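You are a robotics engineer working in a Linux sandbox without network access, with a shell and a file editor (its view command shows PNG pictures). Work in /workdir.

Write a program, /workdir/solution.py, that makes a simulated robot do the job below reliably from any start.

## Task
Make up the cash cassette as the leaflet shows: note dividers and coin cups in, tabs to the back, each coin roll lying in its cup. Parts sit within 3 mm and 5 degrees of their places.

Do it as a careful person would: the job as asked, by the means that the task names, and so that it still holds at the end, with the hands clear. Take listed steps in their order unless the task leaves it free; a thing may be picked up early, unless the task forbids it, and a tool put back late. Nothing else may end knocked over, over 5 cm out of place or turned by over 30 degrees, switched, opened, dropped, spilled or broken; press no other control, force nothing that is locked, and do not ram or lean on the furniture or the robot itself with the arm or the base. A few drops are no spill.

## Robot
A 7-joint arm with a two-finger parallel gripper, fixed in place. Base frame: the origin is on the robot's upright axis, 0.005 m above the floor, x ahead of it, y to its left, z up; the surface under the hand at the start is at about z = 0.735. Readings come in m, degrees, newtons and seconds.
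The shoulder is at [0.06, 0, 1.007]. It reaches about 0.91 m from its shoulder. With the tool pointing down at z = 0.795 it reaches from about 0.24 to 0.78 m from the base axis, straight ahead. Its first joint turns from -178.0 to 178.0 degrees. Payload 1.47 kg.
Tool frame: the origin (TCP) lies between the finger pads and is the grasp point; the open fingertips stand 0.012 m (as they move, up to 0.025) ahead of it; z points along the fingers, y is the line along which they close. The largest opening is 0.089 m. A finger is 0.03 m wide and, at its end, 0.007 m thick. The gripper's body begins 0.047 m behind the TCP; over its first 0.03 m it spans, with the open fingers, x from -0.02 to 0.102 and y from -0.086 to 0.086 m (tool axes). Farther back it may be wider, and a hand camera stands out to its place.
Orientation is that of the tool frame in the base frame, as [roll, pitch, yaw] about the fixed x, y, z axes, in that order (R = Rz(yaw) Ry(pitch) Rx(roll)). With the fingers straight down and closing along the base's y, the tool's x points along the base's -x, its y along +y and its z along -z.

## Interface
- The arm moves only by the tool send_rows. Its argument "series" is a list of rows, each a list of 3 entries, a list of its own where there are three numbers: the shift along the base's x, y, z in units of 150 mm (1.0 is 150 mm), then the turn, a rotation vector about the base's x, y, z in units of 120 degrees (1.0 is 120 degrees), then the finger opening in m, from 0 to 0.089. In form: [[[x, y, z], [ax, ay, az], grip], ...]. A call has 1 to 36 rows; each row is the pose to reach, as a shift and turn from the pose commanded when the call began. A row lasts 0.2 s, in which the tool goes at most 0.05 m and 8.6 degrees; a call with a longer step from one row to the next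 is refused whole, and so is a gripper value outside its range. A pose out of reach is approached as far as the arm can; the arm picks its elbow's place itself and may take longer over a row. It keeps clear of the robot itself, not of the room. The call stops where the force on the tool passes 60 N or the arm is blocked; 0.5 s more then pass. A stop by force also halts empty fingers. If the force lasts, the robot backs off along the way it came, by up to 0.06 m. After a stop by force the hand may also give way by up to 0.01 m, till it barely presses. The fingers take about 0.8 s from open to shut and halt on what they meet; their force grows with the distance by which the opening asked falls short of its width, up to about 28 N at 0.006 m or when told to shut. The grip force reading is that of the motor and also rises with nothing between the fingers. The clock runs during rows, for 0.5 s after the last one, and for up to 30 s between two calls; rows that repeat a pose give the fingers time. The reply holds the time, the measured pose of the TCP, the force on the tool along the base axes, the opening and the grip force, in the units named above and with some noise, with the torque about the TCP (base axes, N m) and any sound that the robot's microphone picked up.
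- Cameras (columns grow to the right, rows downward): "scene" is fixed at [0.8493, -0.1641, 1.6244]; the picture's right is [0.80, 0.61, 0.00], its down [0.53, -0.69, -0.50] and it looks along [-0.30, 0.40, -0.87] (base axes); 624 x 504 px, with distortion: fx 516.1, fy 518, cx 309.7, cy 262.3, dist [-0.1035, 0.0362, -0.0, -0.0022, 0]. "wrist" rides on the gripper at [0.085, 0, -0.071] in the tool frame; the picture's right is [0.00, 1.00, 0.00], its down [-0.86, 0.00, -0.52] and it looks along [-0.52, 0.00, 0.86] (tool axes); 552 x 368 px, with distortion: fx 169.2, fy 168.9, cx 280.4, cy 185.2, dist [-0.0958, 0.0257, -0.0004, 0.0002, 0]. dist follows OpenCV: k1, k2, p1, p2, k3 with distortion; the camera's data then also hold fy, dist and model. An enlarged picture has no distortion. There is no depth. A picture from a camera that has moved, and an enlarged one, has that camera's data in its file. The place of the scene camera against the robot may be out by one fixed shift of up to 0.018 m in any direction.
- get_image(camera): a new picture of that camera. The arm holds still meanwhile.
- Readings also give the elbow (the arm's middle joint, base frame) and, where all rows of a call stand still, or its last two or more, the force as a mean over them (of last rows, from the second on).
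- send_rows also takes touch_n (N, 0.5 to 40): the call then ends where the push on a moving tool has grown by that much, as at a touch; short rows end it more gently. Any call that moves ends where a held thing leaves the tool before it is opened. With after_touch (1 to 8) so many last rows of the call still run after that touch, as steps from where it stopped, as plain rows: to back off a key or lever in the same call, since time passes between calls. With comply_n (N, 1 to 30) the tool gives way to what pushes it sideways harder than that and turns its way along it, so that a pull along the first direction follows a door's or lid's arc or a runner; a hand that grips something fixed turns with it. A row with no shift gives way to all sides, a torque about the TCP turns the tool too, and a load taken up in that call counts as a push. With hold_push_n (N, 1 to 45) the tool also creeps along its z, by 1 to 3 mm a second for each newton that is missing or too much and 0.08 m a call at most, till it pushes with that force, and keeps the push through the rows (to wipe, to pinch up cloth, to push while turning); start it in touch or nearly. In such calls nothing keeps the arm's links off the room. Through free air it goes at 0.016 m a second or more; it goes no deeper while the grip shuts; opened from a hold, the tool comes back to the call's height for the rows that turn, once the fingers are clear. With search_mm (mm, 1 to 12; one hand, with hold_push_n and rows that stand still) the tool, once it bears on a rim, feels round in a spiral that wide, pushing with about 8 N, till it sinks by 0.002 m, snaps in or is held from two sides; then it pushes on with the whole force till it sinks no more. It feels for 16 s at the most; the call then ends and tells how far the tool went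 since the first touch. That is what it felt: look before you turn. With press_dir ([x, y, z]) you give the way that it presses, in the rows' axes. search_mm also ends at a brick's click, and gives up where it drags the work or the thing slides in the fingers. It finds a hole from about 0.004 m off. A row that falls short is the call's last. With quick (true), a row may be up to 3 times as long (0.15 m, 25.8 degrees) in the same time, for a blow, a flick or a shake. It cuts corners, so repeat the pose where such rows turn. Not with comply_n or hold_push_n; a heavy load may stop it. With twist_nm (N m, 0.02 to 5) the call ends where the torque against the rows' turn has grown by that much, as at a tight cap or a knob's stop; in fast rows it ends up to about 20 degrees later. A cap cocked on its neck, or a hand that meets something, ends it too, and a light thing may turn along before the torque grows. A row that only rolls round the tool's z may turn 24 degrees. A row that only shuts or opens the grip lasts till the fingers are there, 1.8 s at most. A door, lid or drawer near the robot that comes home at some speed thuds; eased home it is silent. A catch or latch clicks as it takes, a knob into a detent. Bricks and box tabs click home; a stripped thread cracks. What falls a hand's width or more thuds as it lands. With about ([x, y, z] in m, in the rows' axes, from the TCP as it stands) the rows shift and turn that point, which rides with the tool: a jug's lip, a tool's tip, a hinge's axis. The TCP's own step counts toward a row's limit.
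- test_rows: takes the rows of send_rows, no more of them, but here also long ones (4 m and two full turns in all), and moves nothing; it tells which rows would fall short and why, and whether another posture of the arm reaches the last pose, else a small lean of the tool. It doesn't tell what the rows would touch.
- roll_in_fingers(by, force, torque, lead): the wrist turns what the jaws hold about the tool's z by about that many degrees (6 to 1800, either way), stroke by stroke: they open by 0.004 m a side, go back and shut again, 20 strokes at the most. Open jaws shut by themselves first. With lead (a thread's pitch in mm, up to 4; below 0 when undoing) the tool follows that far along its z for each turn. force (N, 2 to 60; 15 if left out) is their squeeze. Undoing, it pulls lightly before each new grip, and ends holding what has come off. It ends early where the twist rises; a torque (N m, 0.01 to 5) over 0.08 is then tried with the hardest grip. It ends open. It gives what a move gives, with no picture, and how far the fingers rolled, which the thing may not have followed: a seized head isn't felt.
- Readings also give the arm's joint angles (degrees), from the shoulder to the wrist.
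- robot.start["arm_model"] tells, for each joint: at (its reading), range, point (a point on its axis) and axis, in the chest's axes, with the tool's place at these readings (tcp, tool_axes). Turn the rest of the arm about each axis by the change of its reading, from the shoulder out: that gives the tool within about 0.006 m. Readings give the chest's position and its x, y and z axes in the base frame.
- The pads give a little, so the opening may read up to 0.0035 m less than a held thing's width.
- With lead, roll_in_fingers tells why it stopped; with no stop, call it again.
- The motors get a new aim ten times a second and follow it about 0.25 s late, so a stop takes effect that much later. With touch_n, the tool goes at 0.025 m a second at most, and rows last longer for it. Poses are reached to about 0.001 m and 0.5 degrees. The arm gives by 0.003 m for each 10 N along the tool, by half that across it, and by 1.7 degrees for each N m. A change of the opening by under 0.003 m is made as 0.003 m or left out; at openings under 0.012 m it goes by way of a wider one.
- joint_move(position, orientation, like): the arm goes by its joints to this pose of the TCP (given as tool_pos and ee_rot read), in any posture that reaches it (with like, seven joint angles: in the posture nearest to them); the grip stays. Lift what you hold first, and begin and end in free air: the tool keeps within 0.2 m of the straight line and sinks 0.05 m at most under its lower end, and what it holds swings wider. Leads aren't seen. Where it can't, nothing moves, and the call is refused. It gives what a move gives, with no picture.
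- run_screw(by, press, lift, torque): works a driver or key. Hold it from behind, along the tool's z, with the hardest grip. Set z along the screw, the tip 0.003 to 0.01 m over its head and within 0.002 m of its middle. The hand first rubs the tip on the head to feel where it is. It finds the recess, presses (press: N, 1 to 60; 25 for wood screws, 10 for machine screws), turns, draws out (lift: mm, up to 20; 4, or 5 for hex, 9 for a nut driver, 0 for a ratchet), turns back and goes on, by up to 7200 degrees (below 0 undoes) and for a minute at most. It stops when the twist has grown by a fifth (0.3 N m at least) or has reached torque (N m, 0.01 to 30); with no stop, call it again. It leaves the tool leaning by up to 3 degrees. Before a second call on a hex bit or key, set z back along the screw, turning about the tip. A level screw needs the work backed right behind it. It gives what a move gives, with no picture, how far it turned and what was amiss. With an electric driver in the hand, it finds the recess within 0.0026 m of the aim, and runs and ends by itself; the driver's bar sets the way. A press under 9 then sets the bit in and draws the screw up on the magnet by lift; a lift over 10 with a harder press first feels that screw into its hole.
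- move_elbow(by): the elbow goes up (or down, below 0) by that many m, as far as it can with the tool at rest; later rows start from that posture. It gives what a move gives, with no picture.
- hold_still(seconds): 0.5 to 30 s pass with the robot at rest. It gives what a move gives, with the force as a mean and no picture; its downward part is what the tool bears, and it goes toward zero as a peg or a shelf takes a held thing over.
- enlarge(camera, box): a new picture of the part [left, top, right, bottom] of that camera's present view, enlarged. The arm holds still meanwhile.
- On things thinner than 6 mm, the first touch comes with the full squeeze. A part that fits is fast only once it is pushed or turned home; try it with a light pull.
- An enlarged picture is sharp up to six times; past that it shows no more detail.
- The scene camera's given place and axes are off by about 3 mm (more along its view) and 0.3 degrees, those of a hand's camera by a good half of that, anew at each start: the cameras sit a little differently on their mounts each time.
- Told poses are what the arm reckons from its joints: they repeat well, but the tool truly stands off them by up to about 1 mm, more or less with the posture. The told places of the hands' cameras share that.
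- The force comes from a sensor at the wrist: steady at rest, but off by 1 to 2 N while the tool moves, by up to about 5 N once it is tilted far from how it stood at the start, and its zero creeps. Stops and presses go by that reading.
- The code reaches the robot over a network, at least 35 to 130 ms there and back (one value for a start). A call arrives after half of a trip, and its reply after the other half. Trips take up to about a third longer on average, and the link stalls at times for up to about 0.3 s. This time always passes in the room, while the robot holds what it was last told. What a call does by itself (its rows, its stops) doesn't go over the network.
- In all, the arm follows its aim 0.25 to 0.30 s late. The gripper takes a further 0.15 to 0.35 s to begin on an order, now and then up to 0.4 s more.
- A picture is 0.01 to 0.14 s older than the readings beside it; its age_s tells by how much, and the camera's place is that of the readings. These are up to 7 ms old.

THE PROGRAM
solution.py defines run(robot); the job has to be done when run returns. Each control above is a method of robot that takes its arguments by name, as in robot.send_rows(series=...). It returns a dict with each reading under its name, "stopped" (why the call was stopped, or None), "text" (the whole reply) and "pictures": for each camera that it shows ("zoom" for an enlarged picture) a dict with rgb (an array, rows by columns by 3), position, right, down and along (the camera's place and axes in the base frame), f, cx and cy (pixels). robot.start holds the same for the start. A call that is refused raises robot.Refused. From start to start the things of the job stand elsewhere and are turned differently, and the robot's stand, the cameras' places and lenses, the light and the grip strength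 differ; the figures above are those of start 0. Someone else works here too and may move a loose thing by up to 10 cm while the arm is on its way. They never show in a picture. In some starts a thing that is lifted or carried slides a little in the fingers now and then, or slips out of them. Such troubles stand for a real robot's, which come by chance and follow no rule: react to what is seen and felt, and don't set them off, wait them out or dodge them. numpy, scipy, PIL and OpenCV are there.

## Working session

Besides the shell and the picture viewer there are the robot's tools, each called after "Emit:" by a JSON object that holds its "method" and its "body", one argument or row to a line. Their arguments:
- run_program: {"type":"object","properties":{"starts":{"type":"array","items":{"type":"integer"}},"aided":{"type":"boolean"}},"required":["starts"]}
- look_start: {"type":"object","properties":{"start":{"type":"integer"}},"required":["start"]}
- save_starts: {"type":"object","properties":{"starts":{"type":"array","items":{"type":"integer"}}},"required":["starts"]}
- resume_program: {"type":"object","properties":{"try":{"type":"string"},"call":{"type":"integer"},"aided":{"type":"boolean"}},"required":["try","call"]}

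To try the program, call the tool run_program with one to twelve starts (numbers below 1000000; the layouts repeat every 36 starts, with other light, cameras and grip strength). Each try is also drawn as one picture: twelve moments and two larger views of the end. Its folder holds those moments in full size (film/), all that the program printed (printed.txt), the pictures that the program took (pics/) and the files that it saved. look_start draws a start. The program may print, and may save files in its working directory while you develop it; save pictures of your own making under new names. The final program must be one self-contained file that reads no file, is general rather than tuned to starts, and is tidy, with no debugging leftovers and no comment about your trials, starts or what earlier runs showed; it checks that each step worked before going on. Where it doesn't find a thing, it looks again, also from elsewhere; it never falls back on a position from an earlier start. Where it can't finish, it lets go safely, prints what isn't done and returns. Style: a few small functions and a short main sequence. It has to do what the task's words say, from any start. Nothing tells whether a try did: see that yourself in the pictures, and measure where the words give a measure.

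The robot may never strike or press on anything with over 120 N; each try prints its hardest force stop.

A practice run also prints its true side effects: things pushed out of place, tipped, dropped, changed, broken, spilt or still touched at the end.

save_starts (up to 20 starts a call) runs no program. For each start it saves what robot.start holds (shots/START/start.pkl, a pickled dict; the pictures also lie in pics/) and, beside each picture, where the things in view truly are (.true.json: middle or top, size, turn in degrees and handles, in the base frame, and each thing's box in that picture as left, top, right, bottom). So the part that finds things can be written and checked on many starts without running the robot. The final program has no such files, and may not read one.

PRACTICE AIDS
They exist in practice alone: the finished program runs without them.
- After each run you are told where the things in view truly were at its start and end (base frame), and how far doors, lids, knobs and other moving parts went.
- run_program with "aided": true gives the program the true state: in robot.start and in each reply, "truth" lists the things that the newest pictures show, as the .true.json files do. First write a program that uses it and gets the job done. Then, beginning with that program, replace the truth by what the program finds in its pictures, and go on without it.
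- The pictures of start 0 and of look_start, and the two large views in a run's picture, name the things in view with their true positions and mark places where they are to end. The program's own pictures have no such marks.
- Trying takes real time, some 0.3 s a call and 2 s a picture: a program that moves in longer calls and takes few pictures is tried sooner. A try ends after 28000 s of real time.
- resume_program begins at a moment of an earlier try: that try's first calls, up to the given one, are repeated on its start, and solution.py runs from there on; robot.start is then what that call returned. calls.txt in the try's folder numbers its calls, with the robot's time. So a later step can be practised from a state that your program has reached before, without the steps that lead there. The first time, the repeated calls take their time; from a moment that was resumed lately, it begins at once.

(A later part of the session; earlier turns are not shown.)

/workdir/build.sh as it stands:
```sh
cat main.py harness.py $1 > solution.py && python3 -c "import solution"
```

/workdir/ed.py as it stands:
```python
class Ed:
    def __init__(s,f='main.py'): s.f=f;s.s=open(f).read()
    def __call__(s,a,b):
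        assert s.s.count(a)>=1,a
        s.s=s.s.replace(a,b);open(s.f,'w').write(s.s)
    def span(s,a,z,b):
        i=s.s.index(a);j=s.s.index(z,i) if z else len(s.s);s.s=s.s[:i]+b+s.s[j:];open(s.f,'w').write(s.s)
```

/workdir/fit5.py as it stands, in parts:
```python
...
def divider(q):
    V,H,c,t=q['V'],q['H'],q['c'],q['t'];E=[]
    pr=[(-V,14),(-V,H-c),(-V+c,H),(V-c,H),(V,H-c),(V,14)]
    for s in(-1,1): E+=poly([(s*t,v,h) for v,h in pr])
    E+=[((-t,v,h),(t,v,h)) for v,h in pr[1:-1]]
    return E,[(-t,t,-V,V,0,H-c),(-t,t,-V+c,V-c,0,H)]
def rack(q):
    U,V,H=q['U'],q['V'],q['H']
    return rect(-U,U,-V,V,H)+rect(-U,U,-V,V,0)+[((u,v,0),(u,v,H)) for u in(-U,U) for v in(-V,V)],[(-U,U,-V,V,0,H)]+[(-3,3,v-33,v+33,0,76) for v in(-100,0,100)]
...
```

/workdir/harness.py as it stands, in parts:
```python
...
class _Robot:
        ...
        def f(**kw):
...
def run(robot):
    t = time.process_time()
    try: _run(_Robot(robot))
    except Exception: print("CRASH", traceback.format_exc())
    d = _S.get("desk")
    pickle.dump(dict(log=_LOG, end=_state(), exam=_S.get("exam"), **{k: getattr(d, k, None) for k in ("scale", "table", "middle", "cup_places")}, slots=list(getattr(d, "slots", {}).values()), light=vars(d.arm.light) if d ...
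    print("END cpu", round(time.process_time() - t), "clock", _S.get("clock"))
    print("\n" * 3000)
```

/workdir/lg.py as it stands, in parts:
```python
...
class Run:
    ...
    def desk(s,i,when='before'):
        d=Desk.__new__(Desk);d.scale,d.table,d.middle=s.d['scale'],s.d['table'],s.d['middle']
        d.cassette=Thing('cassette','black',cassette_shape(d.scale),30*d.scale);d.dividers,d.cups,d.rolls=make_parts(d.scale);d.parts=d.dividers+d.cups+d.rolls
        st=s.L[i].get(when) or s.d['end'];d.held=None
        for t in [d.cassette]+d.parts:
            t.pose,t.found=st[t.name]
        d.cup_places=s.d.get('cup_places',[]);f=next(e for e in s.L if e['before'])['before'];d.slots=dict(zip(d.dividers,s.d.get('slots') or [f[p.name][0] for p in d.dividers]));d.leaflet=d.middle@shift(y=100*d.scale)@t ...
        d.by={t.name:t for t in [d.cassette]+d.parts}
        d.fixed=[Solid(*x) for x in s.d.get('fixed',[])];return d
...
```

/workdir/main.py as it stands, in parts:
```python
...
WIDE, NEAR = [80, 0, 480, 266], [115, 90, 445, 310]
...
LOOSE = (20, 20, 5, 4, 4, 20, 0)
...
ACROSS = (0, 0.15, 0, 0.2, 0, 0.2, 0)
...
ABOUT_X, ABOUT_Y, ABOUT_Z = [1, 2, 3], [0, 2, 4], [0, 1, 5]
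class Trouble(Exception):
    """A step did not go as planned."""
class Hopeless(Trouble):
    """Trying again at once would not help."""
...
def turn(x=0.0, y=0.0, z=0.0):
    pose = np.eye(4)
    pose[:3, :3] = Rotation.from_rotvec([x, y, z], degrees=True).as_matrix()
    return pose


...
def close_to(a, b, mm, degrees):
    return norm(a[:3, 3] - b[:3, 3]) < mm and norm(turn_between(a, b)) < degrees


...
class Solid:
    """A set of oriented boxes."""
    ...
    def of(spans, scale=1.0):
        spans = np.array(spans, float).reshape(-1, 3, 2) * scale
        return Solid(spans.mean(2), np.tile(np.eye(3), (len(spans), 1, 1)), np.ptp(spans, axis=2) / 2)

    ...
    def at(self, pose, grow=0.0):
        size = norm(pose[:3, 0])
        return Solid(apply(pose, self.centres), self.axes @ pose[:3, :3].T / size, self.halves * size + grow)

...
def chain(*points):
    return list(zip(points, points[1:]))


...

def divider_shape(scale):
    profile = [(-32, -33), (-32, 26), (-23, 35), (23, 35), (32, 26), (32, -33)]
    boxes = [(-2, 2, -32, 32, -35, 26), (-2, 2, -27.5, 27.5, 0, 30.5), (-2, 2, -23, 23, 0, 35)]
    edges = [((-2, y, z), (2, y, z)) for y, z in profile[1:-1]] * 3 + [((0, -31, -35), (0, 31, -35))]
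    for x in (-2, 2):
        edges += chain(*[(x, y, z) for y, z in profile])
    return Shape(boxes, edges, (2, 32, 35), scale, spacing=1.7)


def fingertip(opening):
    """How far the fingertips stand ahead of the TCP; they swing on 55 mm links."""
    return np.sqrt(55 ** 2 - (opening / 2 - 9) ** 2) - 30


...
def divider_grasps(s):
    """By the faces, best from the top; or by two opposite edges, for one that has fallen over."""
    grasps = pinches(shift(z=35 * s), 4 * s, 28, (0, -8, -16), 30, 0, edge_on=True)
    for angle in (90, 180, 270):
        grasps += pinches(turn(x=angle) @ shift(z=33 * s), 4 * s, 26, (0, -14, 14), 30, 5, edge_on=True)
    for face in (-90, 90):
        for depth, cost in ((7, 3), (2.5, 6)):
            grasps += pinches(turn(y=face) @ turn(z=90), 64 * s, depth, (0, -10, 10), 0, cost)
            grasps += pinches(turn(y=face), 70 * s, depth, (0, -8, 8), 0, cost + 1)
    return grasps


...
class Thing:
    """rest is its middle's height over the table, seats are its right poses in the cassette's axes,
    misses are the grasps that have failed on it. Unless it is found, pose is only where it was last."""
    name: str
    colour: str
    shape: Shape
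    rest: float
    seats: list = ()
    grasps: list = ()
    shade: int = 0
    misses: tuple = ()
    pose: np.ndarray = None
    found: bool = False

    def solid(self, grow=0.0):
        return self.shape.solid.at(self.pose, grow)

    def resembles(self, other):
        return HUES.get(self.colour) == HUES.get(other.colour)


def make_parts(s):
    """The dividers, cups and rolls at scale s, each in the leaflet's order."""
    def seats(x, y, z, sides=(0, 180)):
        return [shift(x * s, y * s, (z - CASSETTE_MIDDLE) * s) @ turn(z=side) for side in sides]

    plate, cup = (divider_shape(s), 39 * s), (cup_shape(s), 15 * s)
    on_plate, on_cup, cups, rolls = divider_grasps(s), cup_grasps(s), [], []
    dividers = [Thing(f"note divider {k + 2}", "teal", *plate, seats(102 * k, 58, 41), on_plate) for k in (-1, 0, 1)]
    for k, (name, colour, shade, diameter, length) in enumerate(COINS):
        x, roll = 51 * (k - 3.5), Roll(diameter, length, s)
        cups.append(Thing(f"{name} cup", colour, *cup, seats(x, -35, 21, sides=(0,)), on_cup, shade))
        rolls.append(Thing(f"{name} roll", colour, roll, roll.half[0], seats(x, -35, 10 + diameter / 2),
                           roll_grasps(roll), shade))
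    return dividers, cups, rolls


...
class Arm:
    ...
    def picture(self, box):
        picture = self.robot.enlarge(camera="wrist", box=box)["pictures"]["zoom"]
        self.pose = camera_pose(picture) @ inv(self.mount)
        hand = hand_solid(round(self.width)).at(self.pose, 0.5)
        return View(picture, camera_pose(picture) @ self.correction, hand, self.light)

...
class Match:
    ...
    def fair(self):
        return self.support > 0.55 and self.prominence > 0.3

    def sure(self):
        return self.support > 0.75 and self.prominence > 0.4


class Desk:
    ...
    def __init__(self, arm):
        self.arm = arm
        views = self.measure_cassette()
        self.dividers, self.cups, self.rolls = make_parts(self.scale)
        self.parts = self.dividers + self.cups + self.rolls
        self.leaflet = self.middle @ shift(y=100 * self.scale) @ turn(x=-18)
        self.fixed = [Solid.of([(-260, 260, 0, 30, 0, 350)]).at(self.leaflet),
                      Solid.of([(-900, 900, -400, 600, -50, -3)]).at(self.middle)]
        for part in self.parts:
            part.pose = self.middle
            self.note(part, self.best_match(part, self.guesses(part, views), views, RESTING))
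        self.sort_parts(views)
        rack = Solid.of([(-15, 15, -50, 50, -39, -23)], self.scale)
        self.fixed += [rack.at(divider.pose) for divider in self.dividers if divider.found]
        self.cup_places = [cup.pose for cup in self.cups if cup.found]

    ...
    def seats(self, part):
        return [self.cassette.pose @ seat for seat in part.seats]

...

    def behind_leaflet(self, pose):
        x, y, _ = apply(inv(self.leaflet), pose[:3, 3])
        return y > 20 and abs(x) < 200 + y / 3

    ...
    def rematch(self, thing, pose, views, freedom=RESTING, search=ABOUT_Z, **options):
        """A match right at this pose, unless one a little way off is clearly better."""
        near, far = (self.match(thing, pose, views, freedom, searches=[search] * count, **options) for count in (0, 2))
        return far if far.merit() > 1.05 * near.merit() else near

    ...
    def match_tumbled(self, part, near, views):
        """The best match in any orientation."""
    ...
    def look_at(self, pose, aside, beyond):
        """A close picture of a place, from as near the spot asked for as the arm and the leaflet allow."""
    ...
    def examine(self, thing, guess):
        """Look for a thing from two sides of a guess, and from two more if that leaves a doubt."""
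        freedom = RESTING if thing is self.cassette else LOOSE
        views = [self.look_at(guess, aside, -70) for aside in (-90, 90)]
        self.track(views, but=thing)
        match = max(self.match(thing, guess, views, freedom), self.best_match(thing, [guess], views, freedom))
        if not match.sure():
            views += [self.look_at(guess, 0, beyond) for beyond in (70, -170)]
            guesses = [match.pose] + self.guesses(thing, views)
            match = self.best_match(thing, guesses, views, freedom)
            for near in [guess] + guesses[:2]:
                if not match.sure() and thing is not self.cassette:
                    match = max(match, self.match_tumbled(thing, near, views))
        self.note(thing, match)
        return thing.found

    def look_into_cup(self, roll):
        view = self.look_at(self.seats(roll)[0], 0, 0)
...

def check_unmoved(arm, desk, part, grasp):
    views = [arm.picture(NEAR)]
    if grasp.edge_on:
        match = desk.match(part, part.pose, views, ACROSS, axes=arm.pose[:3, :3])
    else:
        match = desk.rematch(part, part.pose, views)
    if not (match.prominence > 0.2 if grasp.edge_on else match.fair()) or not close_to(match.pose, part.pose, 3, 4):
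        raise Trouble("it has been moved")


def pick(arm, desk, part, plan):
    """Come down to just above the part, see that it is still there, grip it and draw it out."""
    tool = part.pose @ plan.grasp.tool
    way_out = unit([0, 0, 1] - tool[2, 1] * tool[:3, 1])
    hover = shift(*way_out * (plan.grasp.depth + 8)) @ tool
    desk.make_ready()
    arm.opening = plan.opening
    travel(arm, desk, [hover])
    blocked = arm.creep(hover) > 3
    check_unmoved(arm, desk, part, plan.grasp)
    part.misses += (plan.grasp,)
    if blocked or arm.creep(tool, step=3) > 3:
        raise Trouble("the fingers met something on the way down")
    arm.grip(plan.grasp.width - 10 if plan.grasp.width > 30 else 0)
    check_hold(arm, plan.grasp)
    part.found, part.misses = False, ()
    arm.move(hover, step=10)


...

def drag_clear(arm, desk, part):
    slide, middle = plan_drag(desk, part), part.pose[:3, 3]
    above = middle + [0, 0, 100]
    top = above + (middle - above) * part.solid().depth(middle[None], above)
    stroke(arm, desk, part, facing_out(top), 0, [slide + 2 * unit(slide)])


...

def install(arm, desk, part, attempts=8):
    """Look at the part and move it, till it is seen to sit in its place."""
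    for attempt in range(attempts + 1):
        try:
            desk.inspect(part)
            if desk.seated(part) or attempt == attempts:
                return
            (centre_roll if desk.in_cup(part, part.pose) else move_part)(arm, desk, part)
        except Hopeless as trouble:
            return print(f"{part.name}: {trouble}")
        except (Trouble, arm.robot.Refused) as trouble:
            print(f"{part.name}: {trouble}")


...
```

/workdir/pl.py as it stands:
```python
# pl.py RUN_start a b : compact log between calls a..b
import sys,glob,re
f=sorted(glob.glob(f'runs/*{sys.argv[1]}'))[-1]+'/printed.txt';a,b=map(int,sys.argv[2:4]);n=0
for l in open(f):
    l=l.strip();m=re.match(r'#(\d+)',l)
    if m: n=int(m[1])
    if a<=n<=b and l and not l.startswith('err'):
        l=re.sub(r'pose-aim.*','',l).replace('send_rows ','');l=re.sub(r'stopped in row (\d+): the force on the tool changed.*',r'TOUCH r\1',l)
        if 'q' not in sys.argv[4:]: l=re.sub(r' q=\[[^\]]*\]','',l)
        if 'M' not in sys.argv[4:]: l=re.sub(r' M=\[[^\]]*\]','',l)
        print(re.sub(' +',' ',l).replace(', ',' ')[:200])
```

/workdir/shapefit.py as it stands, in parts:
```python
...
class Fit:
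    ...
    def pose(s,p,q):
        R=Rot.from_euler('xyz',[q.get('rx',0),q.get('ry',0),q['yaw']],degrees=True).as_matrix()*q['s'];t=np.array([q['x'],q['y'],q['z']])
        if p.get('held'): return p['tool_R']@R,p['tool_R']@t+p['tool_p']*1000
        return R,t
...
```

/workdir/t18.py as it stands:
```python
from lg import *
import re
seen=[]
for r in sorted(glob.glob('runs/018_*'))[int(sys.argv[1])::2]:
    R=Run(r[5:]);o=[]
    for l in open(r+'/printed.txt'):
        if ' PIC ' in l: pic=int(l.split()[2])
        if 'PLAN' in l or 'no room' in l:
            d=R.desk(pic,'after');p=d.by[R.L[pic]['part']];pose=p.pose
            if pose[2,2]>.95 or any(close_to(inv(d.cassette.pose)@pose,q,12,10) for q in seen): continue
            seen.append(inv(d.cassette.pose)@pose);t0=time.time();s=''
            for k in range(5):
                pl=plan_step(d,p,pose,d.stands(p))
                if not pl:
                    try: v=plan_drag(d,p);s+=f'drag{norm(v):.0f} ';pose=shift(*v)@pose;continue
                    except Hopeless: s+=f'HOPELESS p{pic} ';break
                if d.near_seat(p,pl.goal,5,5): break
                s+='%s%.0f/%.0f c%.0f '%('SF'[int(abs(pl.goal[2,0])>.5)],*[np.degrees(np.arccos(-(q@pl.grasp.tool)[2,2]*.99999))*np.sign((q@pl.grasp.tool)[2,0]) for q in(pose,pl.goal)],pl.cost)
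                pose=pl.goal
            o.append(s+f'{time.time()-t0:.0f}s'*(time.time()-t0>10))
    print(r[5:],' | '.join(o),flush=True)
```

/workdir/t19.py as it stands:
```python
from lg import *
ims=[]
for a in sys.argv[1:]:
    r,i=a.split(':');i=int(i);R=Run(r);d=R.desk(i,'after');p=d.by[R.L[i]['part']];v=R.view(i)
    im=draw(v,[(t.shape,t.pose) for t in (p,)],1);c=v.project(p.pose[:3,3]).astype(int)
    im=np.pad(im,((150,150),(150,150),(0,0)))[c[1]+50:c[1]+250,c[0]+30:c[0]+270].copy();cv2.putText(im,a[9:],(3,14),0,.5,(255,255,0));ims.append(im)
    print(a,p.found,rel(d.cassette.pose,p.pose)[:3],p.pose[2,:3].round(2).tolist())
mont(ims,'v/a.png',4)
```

Emit:
{"method": "run_program", "body": {
  "starts": [50,51,52,53,55,56],
  "aided": true
}}

```text
start 50: the program ran to its end; ended at 995 s after 592 calls; force stops 0; side effects: none; picture: runs/019_start50/film.png
truly, at the start (base frame, m): cash cassette middle [0.517, 0.466, 0.768], turned -37.0 degrees; two euro coin cup middle [0.295, 0.66, 0.764], turned -30.0 degrees; two euro coin roll middle [0.385, 0.337, 0.754], turned -50.0 degrees; one euro coin cup middle [0.645, 0.172, 0.764], turned -31.0 degrees; one euro coin roll middle [0.505, 0.236, 0.753], turned -39.0 degrees; fifty cent coin cup middle [0.844, 0.346, 0.764], turned -15.0 degrees; fifty cent coin roll middle [0.237, 0.437, 0.753], turned -25.0 degrees; twenty cent coin cup middle [0.087, 0.504, 0.764], turned -26.0 degrees; twenty cent coin roll middle [0.483, 0.296, 0.752], turned -30.0 degrees; ten cent coin cup middle [0.185, 0.708, 0.764], turned -52.0 degrees; ten cent coin roll middle [0.542, 0.2, 0.751], turned -30.0 degrees; five cent coin cup middle [0.226, 0.547, 0.764], turned -48.0 degrees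; five cent coin roll middle [0.313, 0.332, 0.752], turned -49.0 degrees; two cent coin cup middle [0.729, 0.329, 0.764], turned -38.0 degrees; two cent coin roll middle [0.419, 0.283, 0.751], turned -27.0 degrees; one cent coin cup middle [0.709, 0.144, 0.764], turned -39.0 degrees
truly, at the end (base frame, m): cash cassette middle [0.517, 0.466, 0.768], turned -37.0 degrees; two euro coin cup middle [0.295, 0.66, 0.764], turned -30.0 degrees; two euro coin roll middle [0.385, 0.337, 0.754], turned -50.0 degrees; one euro coin cup middle [0.645, 0.172, 0.764], turned -31.0 degrees; one euro coin roll middle [0.505, 0.236, 0.753], turned -39.0 degrees; fifty cent coin cup middle [0.844, 0.346, 0.764], turned -15.0 degrees; fifty cent coin roll middle [0.237, 0.437, 0.753], turned -25.0 degrees; twenty cent coin cup middle [0.087, 0.504, 0.764], turned -26.0 degrees; twenty cent coin roll middle [0.483, 0.296, 0.752], turned -30.0 degrees; ten cent coin cup middle [0.185, 0.708, 0.764], turned -52.0 degrees; ten cent coin roll middle [0.542, 0.2, 0.751], turned -30.0 degrees; five cent coin cup middle [0.226, 0.547, 0.764], turned -48.0 degrees; five cent coin roll middle [0.313, 0.332, 0.752], turned -49.0 degrees; two cent coin cup middle [0.729, 0.329, 0.764], turned -38.0 degrees; two cent coin roll middle [0.419, 0.283, 0.751], turned -27.0 degrees; one cent coin cup middle [0.709, 0.144, 0.764], turned -39.0 degrees

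start 51: the program ran to its end; ended at 677 s after 377 calls; force stops 0; side effects: none; picture: runs/019_start51/film.png
truly, at the start (base frame, m): cash cassette middle [0.637, 0.306, 0.774], turned -50.0 degrees; two euro coin cup middle [0.459, 0.517, 0.77], turned -53.0 degrees; two euro coin roll middle [0.449, 0.195, 0.759], turned -65.0 degrees; one euro coin cup middle [0.683, -0.015, 0.77], turned -45.0 degrees; one euro coin roll middle [0.582, 0.068, 0.758], turned -66.0 degrees; fifty cent coin cup middle [0.89, 0.057, 0.77], turned -64.0 degrees; fifty cent coin roll middle [0.344, 0.316, 0.758], turned -52.0 degrees; twenty cent coin cup middle [0.246, 0.44, 0.77], turned -41.0 degrees; twenty cent coin roll middle [0.517, 0.092, 0.757], turned -63.0 degrees; ten cent coin cup middle [0.351, 0.547, 0.77], turned -49.0 degrees; ten cent coin roll middle [0.576, -0.02, 0.756], turned -55.0 degrees; five cent coin cup middle [0.368, 0.426, 0.77], turned -49.0 degrees; five cent coin roll middle [0.451, 0.263, 0.757], turned -57.0 degrees; two cent coin cup middle [0.803, 0.097, 0.77], turned -46.0 degrees; two cent coin roll middle [0.483, 0.151, 0.756], turned -55.0 degrees; one cent coin cup middle [0.68, -0.121, 0.77], turned -64.0 degrees
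truly, at the end (base frame, m): cash cassette middle [0.637, 0.306, 0.774], turned -50.0 degrees; two euro coin cup middle [0.459, 0.517, 0.77], turned -53.0 degrees; two euro coin roll middle [0.449, 0.195, 0.759], turned -65.0 degrees; one euro coin cup middle [0.656, -0.116, 0.77], turned -51.0 degrees; one euro coin roll middle [0.582, 0.068, 0.758], turned -66.0 degrees; fifty cent coin cup middle [0.89, 0.057, 0.77], turned -64.0 degrees; fifty cent coin roll middle [0.344, 0.316, 0.758], turned -52.0 degrees; twenty cent coin cup middle [0.246, 0.44, 0.77], turned -41.0 degrees; twenty cent coin roll middle [0.517, 0.092, 0.757], turned -63.0 degrees; ten cent coin cup middle [0.351, 0.547, 0.77], turned -49.0 degrees; ten cent coin roll middle [0.576, -0.02, 0.756], turned -55.0 degrees; five cent coin cup middle [0.368, 0.426, 0.77], turned -49.0 degrees; five cent coin roll middle [0.451, 0.263, 0.757], turned -57.0 degrees; two cent coin cup middle [0.8, 0.09, 0.77], turned -51.0 degrees; two cent coin roll middle [0.483, 0.151, 0.756], turned -55.0 degrees; one cent coin cup middle [0.697, -0.147, 0.77], turned -51.0 degrees

start 52: the program ran to its end; ended at 351 s after 193 calls; force stops 0; side effects: none; picture: runs/019_start52/film.png
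truly, at the start (base frame, m): cash cassette middle [0.619, 0.269, 0.761], turned -55.0 degrees; two euro coin cup middle [0.486, 0.517, 0.757], turned -57.0 degrees; two euro coin roll middle [0.472, 0.207, 0.745], turned -45.0 degrees; one euro coin cup middle [0.65, -0.05, 0.757], turned -53.0 degrees; one euro coin roll middle [0.551, 0.04, 0.744], turned -35.0 degrees; fifty cent coin cup middle [0.862, 0.019, 0.757], turned -47.0 degrees; fifty cent coin roll middle [0.332, 0.323, 0.744], turned -57.0 degrees; twenty cent coin cup middle [0.311, 0.492, 0.757], turned -68.0 degrees; twenty cent coin roll middle [0.517, 0.097, 0.743], turned -39.0 degrees; ten cent coin cup middle [0.423, 0.579, 0.757], turned -74.0 degrees; ten cent coin roll middle [0.577, -0.018, 0.742], turned -61.0 degrees; five cent coin cup middle [0.37, 0.433, 0.757], turned -53.0 degrees; five cent coin roll middle [0.388, 0.233, 0.743], turned -51.0 degrees; two cent coin cup middle [0.8, 0.065, 0.757], turned -54.0 degrees; two cent coin roll middle [0.47, 0.138, 0.741], turned -43.0 degrees; one cent coin cup middle [0.764, -0.087, 0.757], turned -59.0 degrees
truly, at the end (base frame, m): cash cassette middle [0.619, 0.269, 0.761], turned -55.0 degrees; two euro coin cup middle [0.486, 0.517, 0.757], turned -57.0 degrees; two euro coin roll middle [0.472, 0.207, 0.745], turned -45.0 degrees; one euro coin cup middle [0.65, -0.05, 0.757], turned -53.0 degrees; one euro coin roll middle [0.55, 0.041, 0.744], turned -35.0 degrees; fifty cent coin cup middle [0.859, 0.022, 0.757], turned -45.0 degrees; fifty cent coin roll middle [0.332, 0.323, 0.744], turned -57.0 degrees; twenty cent coin roll middle [0.517, 0.097, 0.743], turned -39.0 degrees; ten cent coin cup middle [0.423, 0.579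, 0.757], turned -74.0 degrees; ten cent coin roll middle [0.577, -0.019, 0.742], turned -62.0 degrees; five cent coin cup middle [0.37, 0.433, 0.757], turned -53.0 degrees; five cent coin roll middle [0.388, 0.233, 0.743], turned -51.0 degrees; two cent coin cup middle [0.8, 0.065, 0.757], turned -54.0 degrees; two cent coin roll middle [0.47, 0.138, 0.741], turned -43.0 degrees; one cent coin cup middle [0.76, -0.083, 0.757], turned -53.0 degrees; one cent coin roll middle [0.382, 0.296, 0.74], turned -56.0 degrees

start 53: the program ran to its end; ended at 624 s after 347 calls; force stops 0; side effects: none; picture: runs/019_start53/film.png
truly, at the start (base frame, m): cash cassette middle [0.601, 0.319, 0.775], turned -49.0 degrees; two euro coin cup middle [0.44, 0.545, 0.771], turned -45.0 degrees; two euro coin roll middle [0.435, 0.224, 0.76], turned -53.0 degrees; one euro coin cup middle [0.672, 0.022, 0.771], turned -54.0 degrees; one euro coin roll middle [0.54, 0.075, 0.758], turned -45.0 degrees; fifty cent coin cup middle [0.865, 0.058, 0.771], turned -53.0 degrees; fifty cent coin roll middle [0.329, 0.342, 0.759], turned -54.0 degrees; twenty cent coin cup middle [0.272, 0.511, 0.771], turned -24.0 degrees; twenty cent coin roll middle [0.499, 0.105, 0.758], turned -45.0 degrees; ten cent coin cup middle [0.385, 0.614, 0.771], turned -39.0 degrees; ten cent coin roll middle [0.603, 0.049, 0.757], turned -64.0 degrees; five cent coin cup middle [0.331, 0.437, 0.771], turned -53.0 degrees; five cent coin roll middle [0.377, 0.245, 0.757], turned -38.0 degrees; two cent coin cup middle [0.809, 0.147, 0.771], turned -53.0 degrees; two cent coin roll middle [0.465, 0.159, 0.756], turned -81.0 degrees; one cent coin cup middle [0.702, -0.088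, 0.771], turned -38.0 degrees
truly, at the end (base frame, m): cash cassette middle [0.601, 0.319, 0.775], turned -49.0 degrees; two euro coin cup middle [0.44, 0.545, 0.771], turned -45.0 degrees; two euro coin roll middle [0.435, 0.224, 0.76], turned -53.0 degrees; one euro coin cup middle [0.671, 0.024, 0.771], turned -51.0 degrees; one euro coin roll middle [0.54, 0.075, 0.758], turned -45.0 degrees; fifty cent coin cup middle [0.865, 0.058, 0.771], turned -53.0 degrees; fifty cent coin roll middle [0.329, 0.342, 0.759], turned -54.0 degrees; twenty cent coin cup middle [0.272, 0.511, 0.771], turned -24.0 degrees; twenty cent coin roll middle [0.499, 0.105, 0.758], turned -45.0 degrees; ten cent coin cup middle [0.385, 0.614, 0.771], turned -39.0 degrees; ten cent coin roll middle [0.603, 0.049, 0.757], turned -64.0 degrees; five cent coin cup middle [0.331, 0.437, 0.771], turned -53.0 degrees; five cent coin roll middle [0.377, 0.245, 0.757], turned -38.0 degrees; two cent coin cup middle [0.809, 0.147, 0.771], turned -53.0 degrees; two cent coin roll middle [0.465, 0.159, 0.756], turned -81.0 degrees; one cent coin cup middle [0.702, -0.088, 0.771], turned -38.0 degrees

start 55: the program ran to its end; ended at 445 s after 254 calls; force stops 0; side effects: none; picture: runs/019_start55/film.png
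truly, at the start (base frame, m): cash cassette middle [0.609, 0.334, 0.761], turned -49.0 degrees; two euro coin cup middle [0.443, 0.551, 0.757], turned -41.0 degrees; two euro coin roll middle [0.42, 0.214, 0.747], turned -68.0 degrees; one euro coin cup middle [0.664, 0.023, 0.757], turned -41.0 degrees; one euro coin roll middle [0.575, 0.111, 0.746], turned -61.0 degrees; fifty cent coin cup middle [0.855, 0.086, 0.757], turned -53.0 degrees; fifty cent coin roll middle [0.302, 0.342, 0.746], turned -33.0 degrees; twenty cent coin cup middle [0.249, 0.525, 0.757], turned -22.0 degrees; twenty cent coin roll middle [0.481, 0.124, 0.745], turned -58.0 degrees; ten cent coin cup middle [0.386, 0.67, 0.757], turned -31.0 degrees; ten cent coin roll middle [0.602, 0.05, 0.744], turned -57.0 degrees; five cent coin cup middle [0.266, 0.397, 0.757], turned -45.0 degrees; five cent coin roll middle [0.358, 0.256, 0.745], turned -44.0 degrees; two cent coin cup middle [0.789, 0.133, 0.757], turned -65.0 degrees; two cent coin roll middle [0.509, 0.214, 0.743], turned -42.0 degrees; one cent coin cup middle [0.719, -0.03, 0.757], turned -44.0 degrees
truly, at the end (base frame, m): cash cassette middle [0.609, 0.334, 0.761], turned -49.0 degrees; two euro coin cup middle [0.443, 0.551, 0.757], turned -41.0 degrees; two euro coin roll middle [0.42, 0.214, 0.747], turned -68.0 degrees; one euro coin cup middle [0.664, 0.023, 0.757], turned -41.0 degrees; one euro coin roll middle [0.575, 0.111, 0.746], turned -61.0 degrees; fifty cent coin cup middle [0.855, 0.086, 0.757], turned -53.0 degrees; fifty cent coin roll middle [0.302, 0.342, 0.746], turned -33.0 degrees; twenty cent coin cup middle [0.249, 0.525, 0.757], turned -22.0 degrees; twenty cent coin roll middle [0.481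, 0.124, 0.745], turned -58.0 degrees; ten cent coin cup middle [0.386, 0.67, 0.757], turned -31.0 degrees; ten cent coin roll middle [0.602, 0.05, 0.744], turned -57.0 degrees; five cent coin cup middle [0.266, 0.397, 0.757], turned -45.0 degrees; five cent coin roll middle [0.358, 0.256, 0.745], turned -44.0 degrees; two cent coin cup middle [0.789, 0.133, 0.757], turned -65.0 degrees; two cent coin roll middle [0.509, 0.214, 0.743], turned -42.0 degrees; one cent coin cup middle [0.718, -0.028, 0.757], turned -42.0 degrees

start 56: the program ran to its end; ended at 626 s after 284 calls; force stops 0; side effects: none; picture: runs/019_start56/film.png
truly, at the start (base frame, m): cash cassette middle [0.668, 0.23, 0.762], turned -58.0 degrees; two euro coin cup middle [0.589, 0.517, 0.759], turned -66.0 degrees; two euro coin roll middle [0.48, 0.16, 0.748], turned -89.0 degrees; one euro coin cup middle [0.693, -0.061, 0.759], turned -49.0 degrees; one euro coin roll middle [0.531, -0.021, 0.747], turned -72.0 degrees; fifty cent coin cup middle [0.914, -0.039, 0.759], turned -66.0 degrees; fifty cent coin roll middle [0.384, 0.315, 0.747], turned -66.0 degrees; twenty cent coin cup middle [0.32, 0.447, 0.759], turned -39.0 degrees; twenty cent coin roll middle [0.493, 0.03, 0.746], turned -43.0 degrees; ten cent coin cup middle [0.457, 0.577, 0.759], turned -70.0 degrees; ten cent coin roll middle [0.572, -0.07, 0.745], turned -64.0 degrees; five cent coin cup middle [0.383, 0.385, 0.759], turned -61.0 degrees; five cent coin roll middle [0.456, 0.226, 0.746], turned -55.0 degrees; two cent coin cup middle [0.811, 0.002, 0.759], turned -79.0 degrees; two cent coin roll middle [0.577, 0.087, 0.745], turned -55.0 degrees; one cent coin cup middle [0.681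, -0.164, 0.759], turned -54.0 degrees
truly, at the end (base frame, m): cash cassette middle [0.668, 0.23, 0.762], turned -58.0 degrees; two euro coin cup middle [0.589, 0.517, 0.759], turned -66.0 degrees; two euro coin roll middle [0.48, 0.16, 0.748], turned -89.0 degrees; one euro coin cup middle [0.693, -0.061, 0.759], turned -49.0 degrees; one euro coin roll middle [0.531, -0.021, 0.747], turned -72.0 degrees; fifty cent coin cup middle [0.914, -0.039, 0.759], turned -66.0 degrees; fifty cent coin roll middle [0.384, 0.315, 0.747], turned -66.0 degrees; twenty cent coin cup middle [0.32, 0.447, 0.759], turned -39.0 degrees; twenty cent coin roll middle [0.493, 0.03, 0.746], turned -43.0 degrees; ten cent coin cup middle [0.457, 0.577, 0.759], turned -70.0 degrees; ten cent coin roll middle [0.572, -0.07, 0.745], turned -64.0 degrees; five cent coin cup middle [0.383, 0.385, 0.759], turned -61.0 degrees; five cent coin roll middle [0.456, 0.226, 0.746], turned -55.0 degrees; two cent coin cup middle [0.811, 0.003, 0.759], turned -80.0 degrees; two cent coin roll middle [0.577, 0.087, 0.745], turned -55.0 degrees; one cent coin cup middle [0.681, -0.164, 0.759], turned -54.0 degrees
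```

```bash
cd /workdir && python3 sm.py 019 500
```

```text
##### 019_start50
  note divider 1 False [-5.1 85.3 -1.2 1. -0.6 -1.6] | STOP; T50; T51; SHORT 44.2; T55; T56; SHORT 20.1; T60; T61; SHORT 44.1; T65; T66; SHORT 41.9; T70; T71; SHORT 46.8; IT DOES NOT GO IN; T100; T101; SHORT 42.9; T105; T106; SHORT 20.3; T110; T111; SHORT 41.9; T115; T116; SHORT 41.3; T120; T121; SHORT 44.8; IT DOES NOT GO IN; T150; T151; SHORT 44.5; T155; T156; SHORT 21.6; T160; T161; SHORT 43.9; T165; T166; SHORT 41.5; T170; T171; SHORT 46.2; IT DOES NOT GO IN; T199; T200; SHORT 42.6; T204; T205; SHORT 18.5; T209; T210; SHORT 42.8; T214; T215; SHO
  note divider 2 | STOP; p89(88,-20,18 n0.96)>F24/38 c24; p93(24,-34,21 n1.00)>S30/60 c12; p97(20,-33,48 n0.01)>U23/66 c3
  note divider 3 | STOP; p108(135,1,24 n0.99)>S31/60 c8; p114(29,-4,23 n0.99)>F9/15 c21; p118(24,-34,21 n1.00)>S30/60 c10; p122(28,-30,48 n0.05)>U45/45 c1
  FINAL [False, np.True_, np.True_]
  END cpu 99 clock 995.2
##### 019_start51
  note divider 1 False [ 428.3 -306.3 -11.7 -0.2 -66.2 -1. ] | STOP; DRAG [ -0. -12.]; T40; DRAG [ -0. -12.]; T50; DRAG [ -0. -12.]; T65; DRAG [ -0. -12.]; T75; DRAG [ -0. -12.]; T85; DRAG [ -0. -12.]; T95; DRAG [ -0. -12.]; T105
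  note divider 2 | STOP; p35(266,-97,1 n1.00)>F1/0 c21; p39(26,-35,24 n1.00)>S30/60 c9; p40 hover 0.27/0.94 [ 0. 0.9 -0.9 3.6 -0. -0. ]; p40 hover 0.90/0.92 [ 0.1 3.1 -1.2 -0.9 0. 0. ]; T161; MOVED; p42(26,-35,24 n1.00)>S29/60 c9; p46(28,-33,54 n0.01)>U38/52 c2
  note divider 3 | STOP; DRAG [ -0. -12.]; T242; p59(244,-6,33 n0.99)>F6/0 c21; p63(27,-34,24 n1.00)>S31/60 c9; p69(24,-7,27 n0.99)>F6/0 c19; p73(26,-36,24 n1.00)>F2/0 c15; p77(27,-36,23 n1.00)>S60/32 c11; p81(275,-168,32 n0.01)>U32/58 c2
  FINAL [False, np.True_, np.True_]
  END cpu 62 clock 677.3
##### 019_start52
  note divider 1 | STOP; p12(172,-161,18 n0.94)>S16/60 c15; p13 hover 0.34/0.97 [ 0.1 0. 0.4 0.7 0.2 -0.1]; p16(25,-37,57 n0.00)>U45/45 c1
  note divider 2 | STOP; p27(380,28,34 n0.97)>S58/24 c14; p33(24,-40,55 n0.01)>U44/38 c1
  note divider 3 False [-330.3 -94.2 -42.1 29.2 86.7 -29.2] | STOP; THERE IS NO ROOM TO GRASP 
  FINAL [np.True_, np.True_, False]
  END cpu 51 clock 350.8
##### 019_start53
  note divider 1 | p8 hover 0.57/0.88 [ 0.1 0. -0. -0. 0.1 0. ]; STOP; p12(-125,-40,23 n1.00)>S30/60 c11; T51; SHORT 3.2; p16(23,-35,53 n0.00)>U44/45 c1
  note divider 2 | STOP; p27(347,-75,3 n1.00)>F1/0 c18; p31(26,-36,22 n1.00)>S28/60 c9; p32 hover 0.57/0.92 [-0. 0.6 0.2 -0.7 -0. -0. ]; p32 hover 0.57/0.92 [-0. 0.6 0.2 -0.7 -0. -0. ]; p35(23,-40,54 n0.00)>U44/45 c1
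  note divider 3 False [ 76.4 129.8 -16.1 3. -89.4 -4.8] | STOP; p46(348,13,33 n1.00)>S48/45 c17; p47 hover 0.35/0.95 [ 0.1 -2.1 1. 1.9 0.1 -0.1]; p47 hover 0.65/0.92 [ 0.7 -7.8 5.8 5.7 0.2 -0.4]; MOVED; p49(347,14,34 n1.00)>F25/30 c22; p53(27,-36,22 n1.00)>S27/60 c9; p59(29,-64,26 n1.00)>S62/24 c10; p65(-76,-72,27 n1.00)>S61/24 c10; p71(-75,-72,26 n1.00)>S35/60 c12; p72 hover 0.66/0.94 [-0.1 0.6 0.4 2.7 0.2 0.1]; p72 hover 0.64/0.95 [-0.1 0.6 0.4 2.9 0.2 0.1]; p77(32,-74,26 n1.00)>S35/60 c12
  FINAL [np.True_, np.True_, False]
  END cpu 59 clock 624.1
##### 019_start55
  note divider 1 | STOP; p12(381,-103,24 n0.71)>F7/52 c17; p16(24,-33,22 n1.00)>S30/60 c10; p17 hover 0.92/0.96 [-0.1 2.7 -0.5 0.6 0. -0. ]; p17 hover 0.91/0.96 [-0.1 2.7 -0.5 0.8 0. -0. ]; p20(20,-32,49 n0.01)>U51/38 c1
  note divider 2 | STOP; p31(163,-30,15 n0.96)>S14/60 c16; p35(28,-34,48 n0.01)>U52/38 c1
  note divider 3 | STOP; p46(63,2,25 n0.99)>F15/15 c19; p50(25,-32,21 n1.00)>S31/60 c11; p54(28,-33,49 n0.02)>U52/38 c1
  FINAL [np.True_, np.True_, np.True_]
  END cpu 42 clock 445.1
##### 019_start56
  note divider 1 False [ 452.3 -286.7 -8.7 61.2 -76.4 61.5] | STOP; p12(354,-231,31 n1.00)>S30/60 c11; p13 hover 0.50/0.95 [-0. -2.2 1.1 0.7 -0. -0. ]; p13 hover 0.94/0.96 [-0. -2.7 2.2 0.8 -0. -0. ]; MOVED; p15(354,-231,31 n1.00)>S31/60 c11; p16 hover 0.48/0.86 [-0. 0.2 -1.2 3.7 -0.1 -0.1]; p16 hover 0.66/0.93 [-0.1 -3.5 2.4 2.5 -0.1 -0.1]; MOVED; p18(354,-231,31 n1.00)>S31/60 c11; p19 hover 0.50/0.89 [-0. -0.7 -0.9 4.1 -0.1 -0.1]; p19 hover 0.71/0.91 [-0.1 -3.9 2.5 2.4 -0. -0.1]; MOVED; p21(354,-231,31 n1.00)>S31/60 c11; p22 hover 0.38/0.87 [-0. -0.1 -0.
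  note divider 2 | STOP; p40(15,-30,18 n0.96)>S14/60 c15; p44(21,-31,51 n0.01)>U52/38 c1
  note divider 3 False [226.2 -85.6 -38. 56.8 -78.2 56.4] | STOP; DRAG [12.  0.]; T216; p57(318,-42,2 n1.00)>F31/30 c24; [#227]SLIP; MISSED; DRAG [12.  0.]; T237; DRAG [12.  0.]; T247; DRAG [12.  0.]; T257; DRAG [12.  0.]; T267; DRAG [12.  0.]; T277
  FINAL [False, np.True_, False]
  END cpu 99 clock 626.4
```

```bash
cd /workdir && for s in 50 51 52 56; do grep -B12 -m1 -E "no room|drag" runs/019_start$s/printed.txt | grep PIC | tail -1 | cut -c1-16; done; python3 t19.py 019_start50:12 019_start51:12 019_start52:44 019_start56:12 019_start56:13 019_start56:55 019_start56:60 019_start56:66; python3 pl.py 019_start56 224 227;python3 pl.py 019_start56 246 248
```

```text
  #35 PIC 12 pos
  #192 PIC 48 po
  #210 PIC 55 po
019_start50:12 True [-91.7 -29.   12.5] [-0.01, -0.01, 1.0]
019_start51:12 True [ 261.7 -158.3   -1.2] [0.9, 0.01, 0.43]
019_start52:44 True [428.2  55.4   9.7] [0.1, 0.0, 0.99]
019_start56:12 True [ 354.  -230.9    2.2] [1.0, -0.01, -0.01]
019_start56:13 True [ 354.  -230.9    2.2] [1.0, -0.01, -0.01]
019_start56:55 True [318.7 -41.5 -26.6] [1.0, 0.02, -0.02]
019_start56:60 True [323.8 -30.1 -27.4] [1.0, -0.01, -0.03]
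019_start56:66 True [324.  -29.9 -27.1] [1.0, -0.01, -0.03]
#224 n=20 T t=477.2 p=[805.4 -65.7 767.2] F=[0.3 -0.2 0.2] g=83.5
#225 PIC 58 
hover 0.86/0.98 [ 0.1 -0.3 1.4 -0.3 0. 0. ]
hover 0.89/0.98 [ 0.1 -0.3 1.5 0. 0. -0. ]
#226 n=4 T t=478.8 p=[805.4 -65.4 757. ] F=[0.3 -0.3 0.6] g=83.5
#227 n=1 t=481.1 p=[807.4 -63.7 763.7] F=[0.3 0.0 0.7] g=56.9 stopped in row 1: the held thing left the tool; the commanded pose is now the measured one
TEXT ['stopped in row 1: the held thing left the tool; the commanded pose is now the measured one']
note divider 3: it is not between the fingers
EXAMINE note divider 3 [318.3 -41.5 2.1 56.5 -78.8 55.4]
#246 n=18 T t=530.5 p=[814.1 -58.7 775.7] F=[0.5 -0.2 0.1] g=0.0
#247 n=20 T t=534.1 p=[814.2 -59.2 766.5] F=[0.8 0.1 0.7] g=0.0 TOUCH r14
#248 n=20 t=538.8 p=[821.4 -70.5 773.1] F=[0.5 0.0 -0.3] g=0.0
EXAMINE note divider 3 [323.7 -30.6 1.7 57.4 -78.6 56.4]
```

View /workdir/v/a.png

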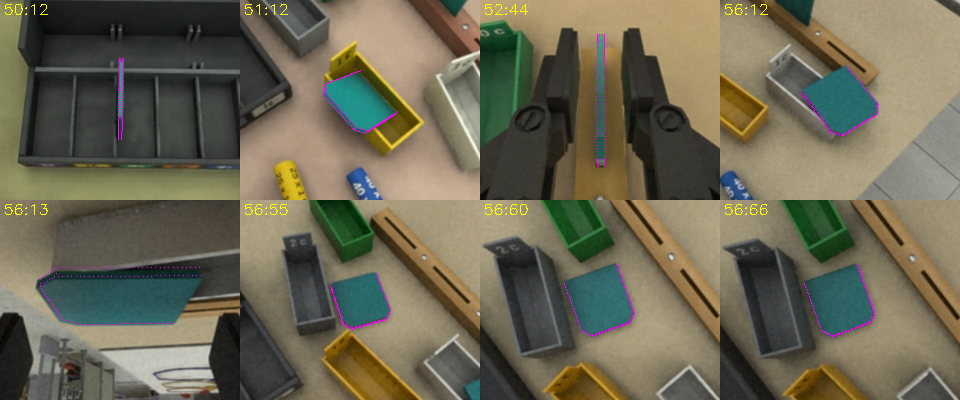

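```bash
cd /workdir
cat > /tmp/e.py <<'E'
from ed import Ed
rep=Ed('main.py')
rep.span("def divider_shape(","def fingertip(",'''class Divider(Shape):
    """A plate with cut top corners and a bevelled foot."""

    def __init__(self, scale):
        profile = [(-32, -33), (-32, 26), (-23, 35), (23, 35), (32, 26), (32, -33)]
        boxes = [(-2, 2, -32, 32, -35, 26), (-2, 2, -27.5, 27.5, 0, 30.5), (-2, 2, -23, 23, 0, 35)]
        edges = [((-2, y, z), (2, y, z)) for y, z in profile[1:-1]] * 3 + [((0, -31, -35), (0, 31, -35))]
        for x in (-2, 2):
            edges += chain(*[(x, y, z) for y, z in profile])
        super().__init__(boxes, edges, (2, 32, 35), scale, spacing=1.7)

    def tidy(self, pose):
        """The pose, made level if it lies nearly flat."""
        lean = np.degrees(np.cross(pose[:3, 0], [0, 0, np.copysign(1, pose[2, 0])]))
        return pose @ turn(*lean @ pose[:3, :3]) if norm(lean) < 3 else pose


''')
rep("divider_shape(s)","Divider(s)")
rep("(0, -10, 10), 0, cost)","(0, -11, 11, -22, 22), 0, cost)")
rep("(0, -8, 8), 0, cost + 1)","(0, -9, 9, -18, 18), 0, cost + 1)")
rep("((7, 3), (2.5, 6))","((7, 3), (3.2, 6))")
rep('''        if not match.sure():
            views += [self.look_at(guess, 0, beyond) for beyond in (70, -170)]
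''','''        if not match.sure() or self.fallen(thing, match.pose):
            views += [self.look_at(guess, 0, beyond) for beyond in (70, -170)]
''')
rep('''                    match = max(match, self.match_tumbled(thing, near, views))
''','''                    match = max(match, self.match_tumbled(thing, near, views))
        if self.fallen(thing, match.pose):
            match = max(self.rematch(thing, match.pose @ turn(x=angle), views, LOOSE, ABOUT_X, axes=match.pose[:3, :3])
                        for angle in (0, 90, 180, 270))
''')
rep('''    def behind_leaflet(self''','''    def fallen(self, part, pose):
        return part in self.dividers and not any(close_to(pose, slot, 8, 8) for slot in self.slots + self.seats(part))

    def behind_leaflet(self''')
rep('''        rack = Solid.of([(-15, 15, -50, 50, -39, -23)], self.scale)
        self.fixed += [rack.at(divider.pose) for divider in self.dividers if divider.found]
''','''        self.slots = [divider.pose for divider in self.dividers if divider.found]
        self.fixed += [Solid.of([(-15, 15, -50, 50, -39, -23)], self.scale).at(slot) for slot in self.slots]
''')
rep.span("def check_unmoved(","def pick(",'''def check_unmoved(arm, desk, part, grasp):
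    views = [arm.picture(NEAR)]
    if part in desk.dividers:
        match = desk.match(part, part.pose, views, ACROSS, axes=arm.pose[:3, :3])
        there = match.prominence > 0.2
    else:
        match = desk.rematch(part, part.pose, views)
        there = match.fair()
    if not there or not close_to(match.pose, part.pose, 3, 4):
        raise Trouble("it has been moved")


''')
rep("def check_unmoved(arm, desk, part, grasp)","def check_unmoved(arm, desk, part)")
rep("check_unmoved(arm, desk, part, plan.grasp)","check_unmoved(arm, desk, part)")
rep('''def drag_clear(arm, desk, part):
''','''def drag_clear(arm, desk, part):
    part.drags += 1
    if part.drags % 4 == 0:
        raise Hopeless("there is no room to grasp it")
''')
rep("    misses: tuple = ()\n","    misses: tuple = ()\n    drags: int = 0\n")
rep("attempts=8","attempts=10")
rep=Ed('harness.py')
rep('"cup_places")}, slots=list(getattr(d, "slots", {}).values())','"cup_places", "slots")}')
rep=Ed('lg.py')
rep("d.slots=dict(zip(d.dividers,s.d.get('slots') or [f[p.name][0] for p in d.dividers]));","d.slots=s.d.get('slots') or [f[p.name][0] for p in d.dividers];")
rep=Ed('t18.py');rep("runs/018_*","runs/019_*")
E
PYTHONPATH=. python3 /tmp/e.py; export OMP_NUM_THREADS=1; (timeout 560 python3 t18.py 0 & timeout 560 python3 t18.py 1; wait) | sed 's/ c[0-9]* S/ S/g;s/ S-30.60 c[0-9]* */s/g'; sh build.sh
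```

```text
019_start51 F1/0s|s|  | F6/0s| F6/0 S66/-24 c12  | S68/-24 c11  | S60/-32 c11  | 
019_start50 F24/38s|s|  | S-31/60 c8  | F29/30 c22  |s| 
019_start52 S-16/60 c15  |  | S58/-24 c14  | HOPELESS p48 
019_start53  |  | F1/-0 S66/-24 c10  | S-28/60 c8  |  | S62/-24 c10  | S61/-24 c10  | S-35/60 c12  | S61/-24 c13 
019_start55 F7/52s| S-14/60 c16  | F33/30s|  | 
019_start56  | S-14/60 c13  | F31/30s
```

```bash
cd /workdir && grep -n "class Divider\|def fallen\|part.drags\|attempts=10" main.py && sh build.sh && cp main.py main_v4.py && wc -l solution.py main.py && ls runs | tail -2
```

```text
247:class Divider(Shape):
899:    def fallen(self, part, pose):
1257:    part.drags += 1
1258:    if part.drags % 4 == 0:
1291:def install(arm, desk, part, attempts=10):
  1401 solution.py
  1317 main.py
  2718 total
019_start55
019_start56
```

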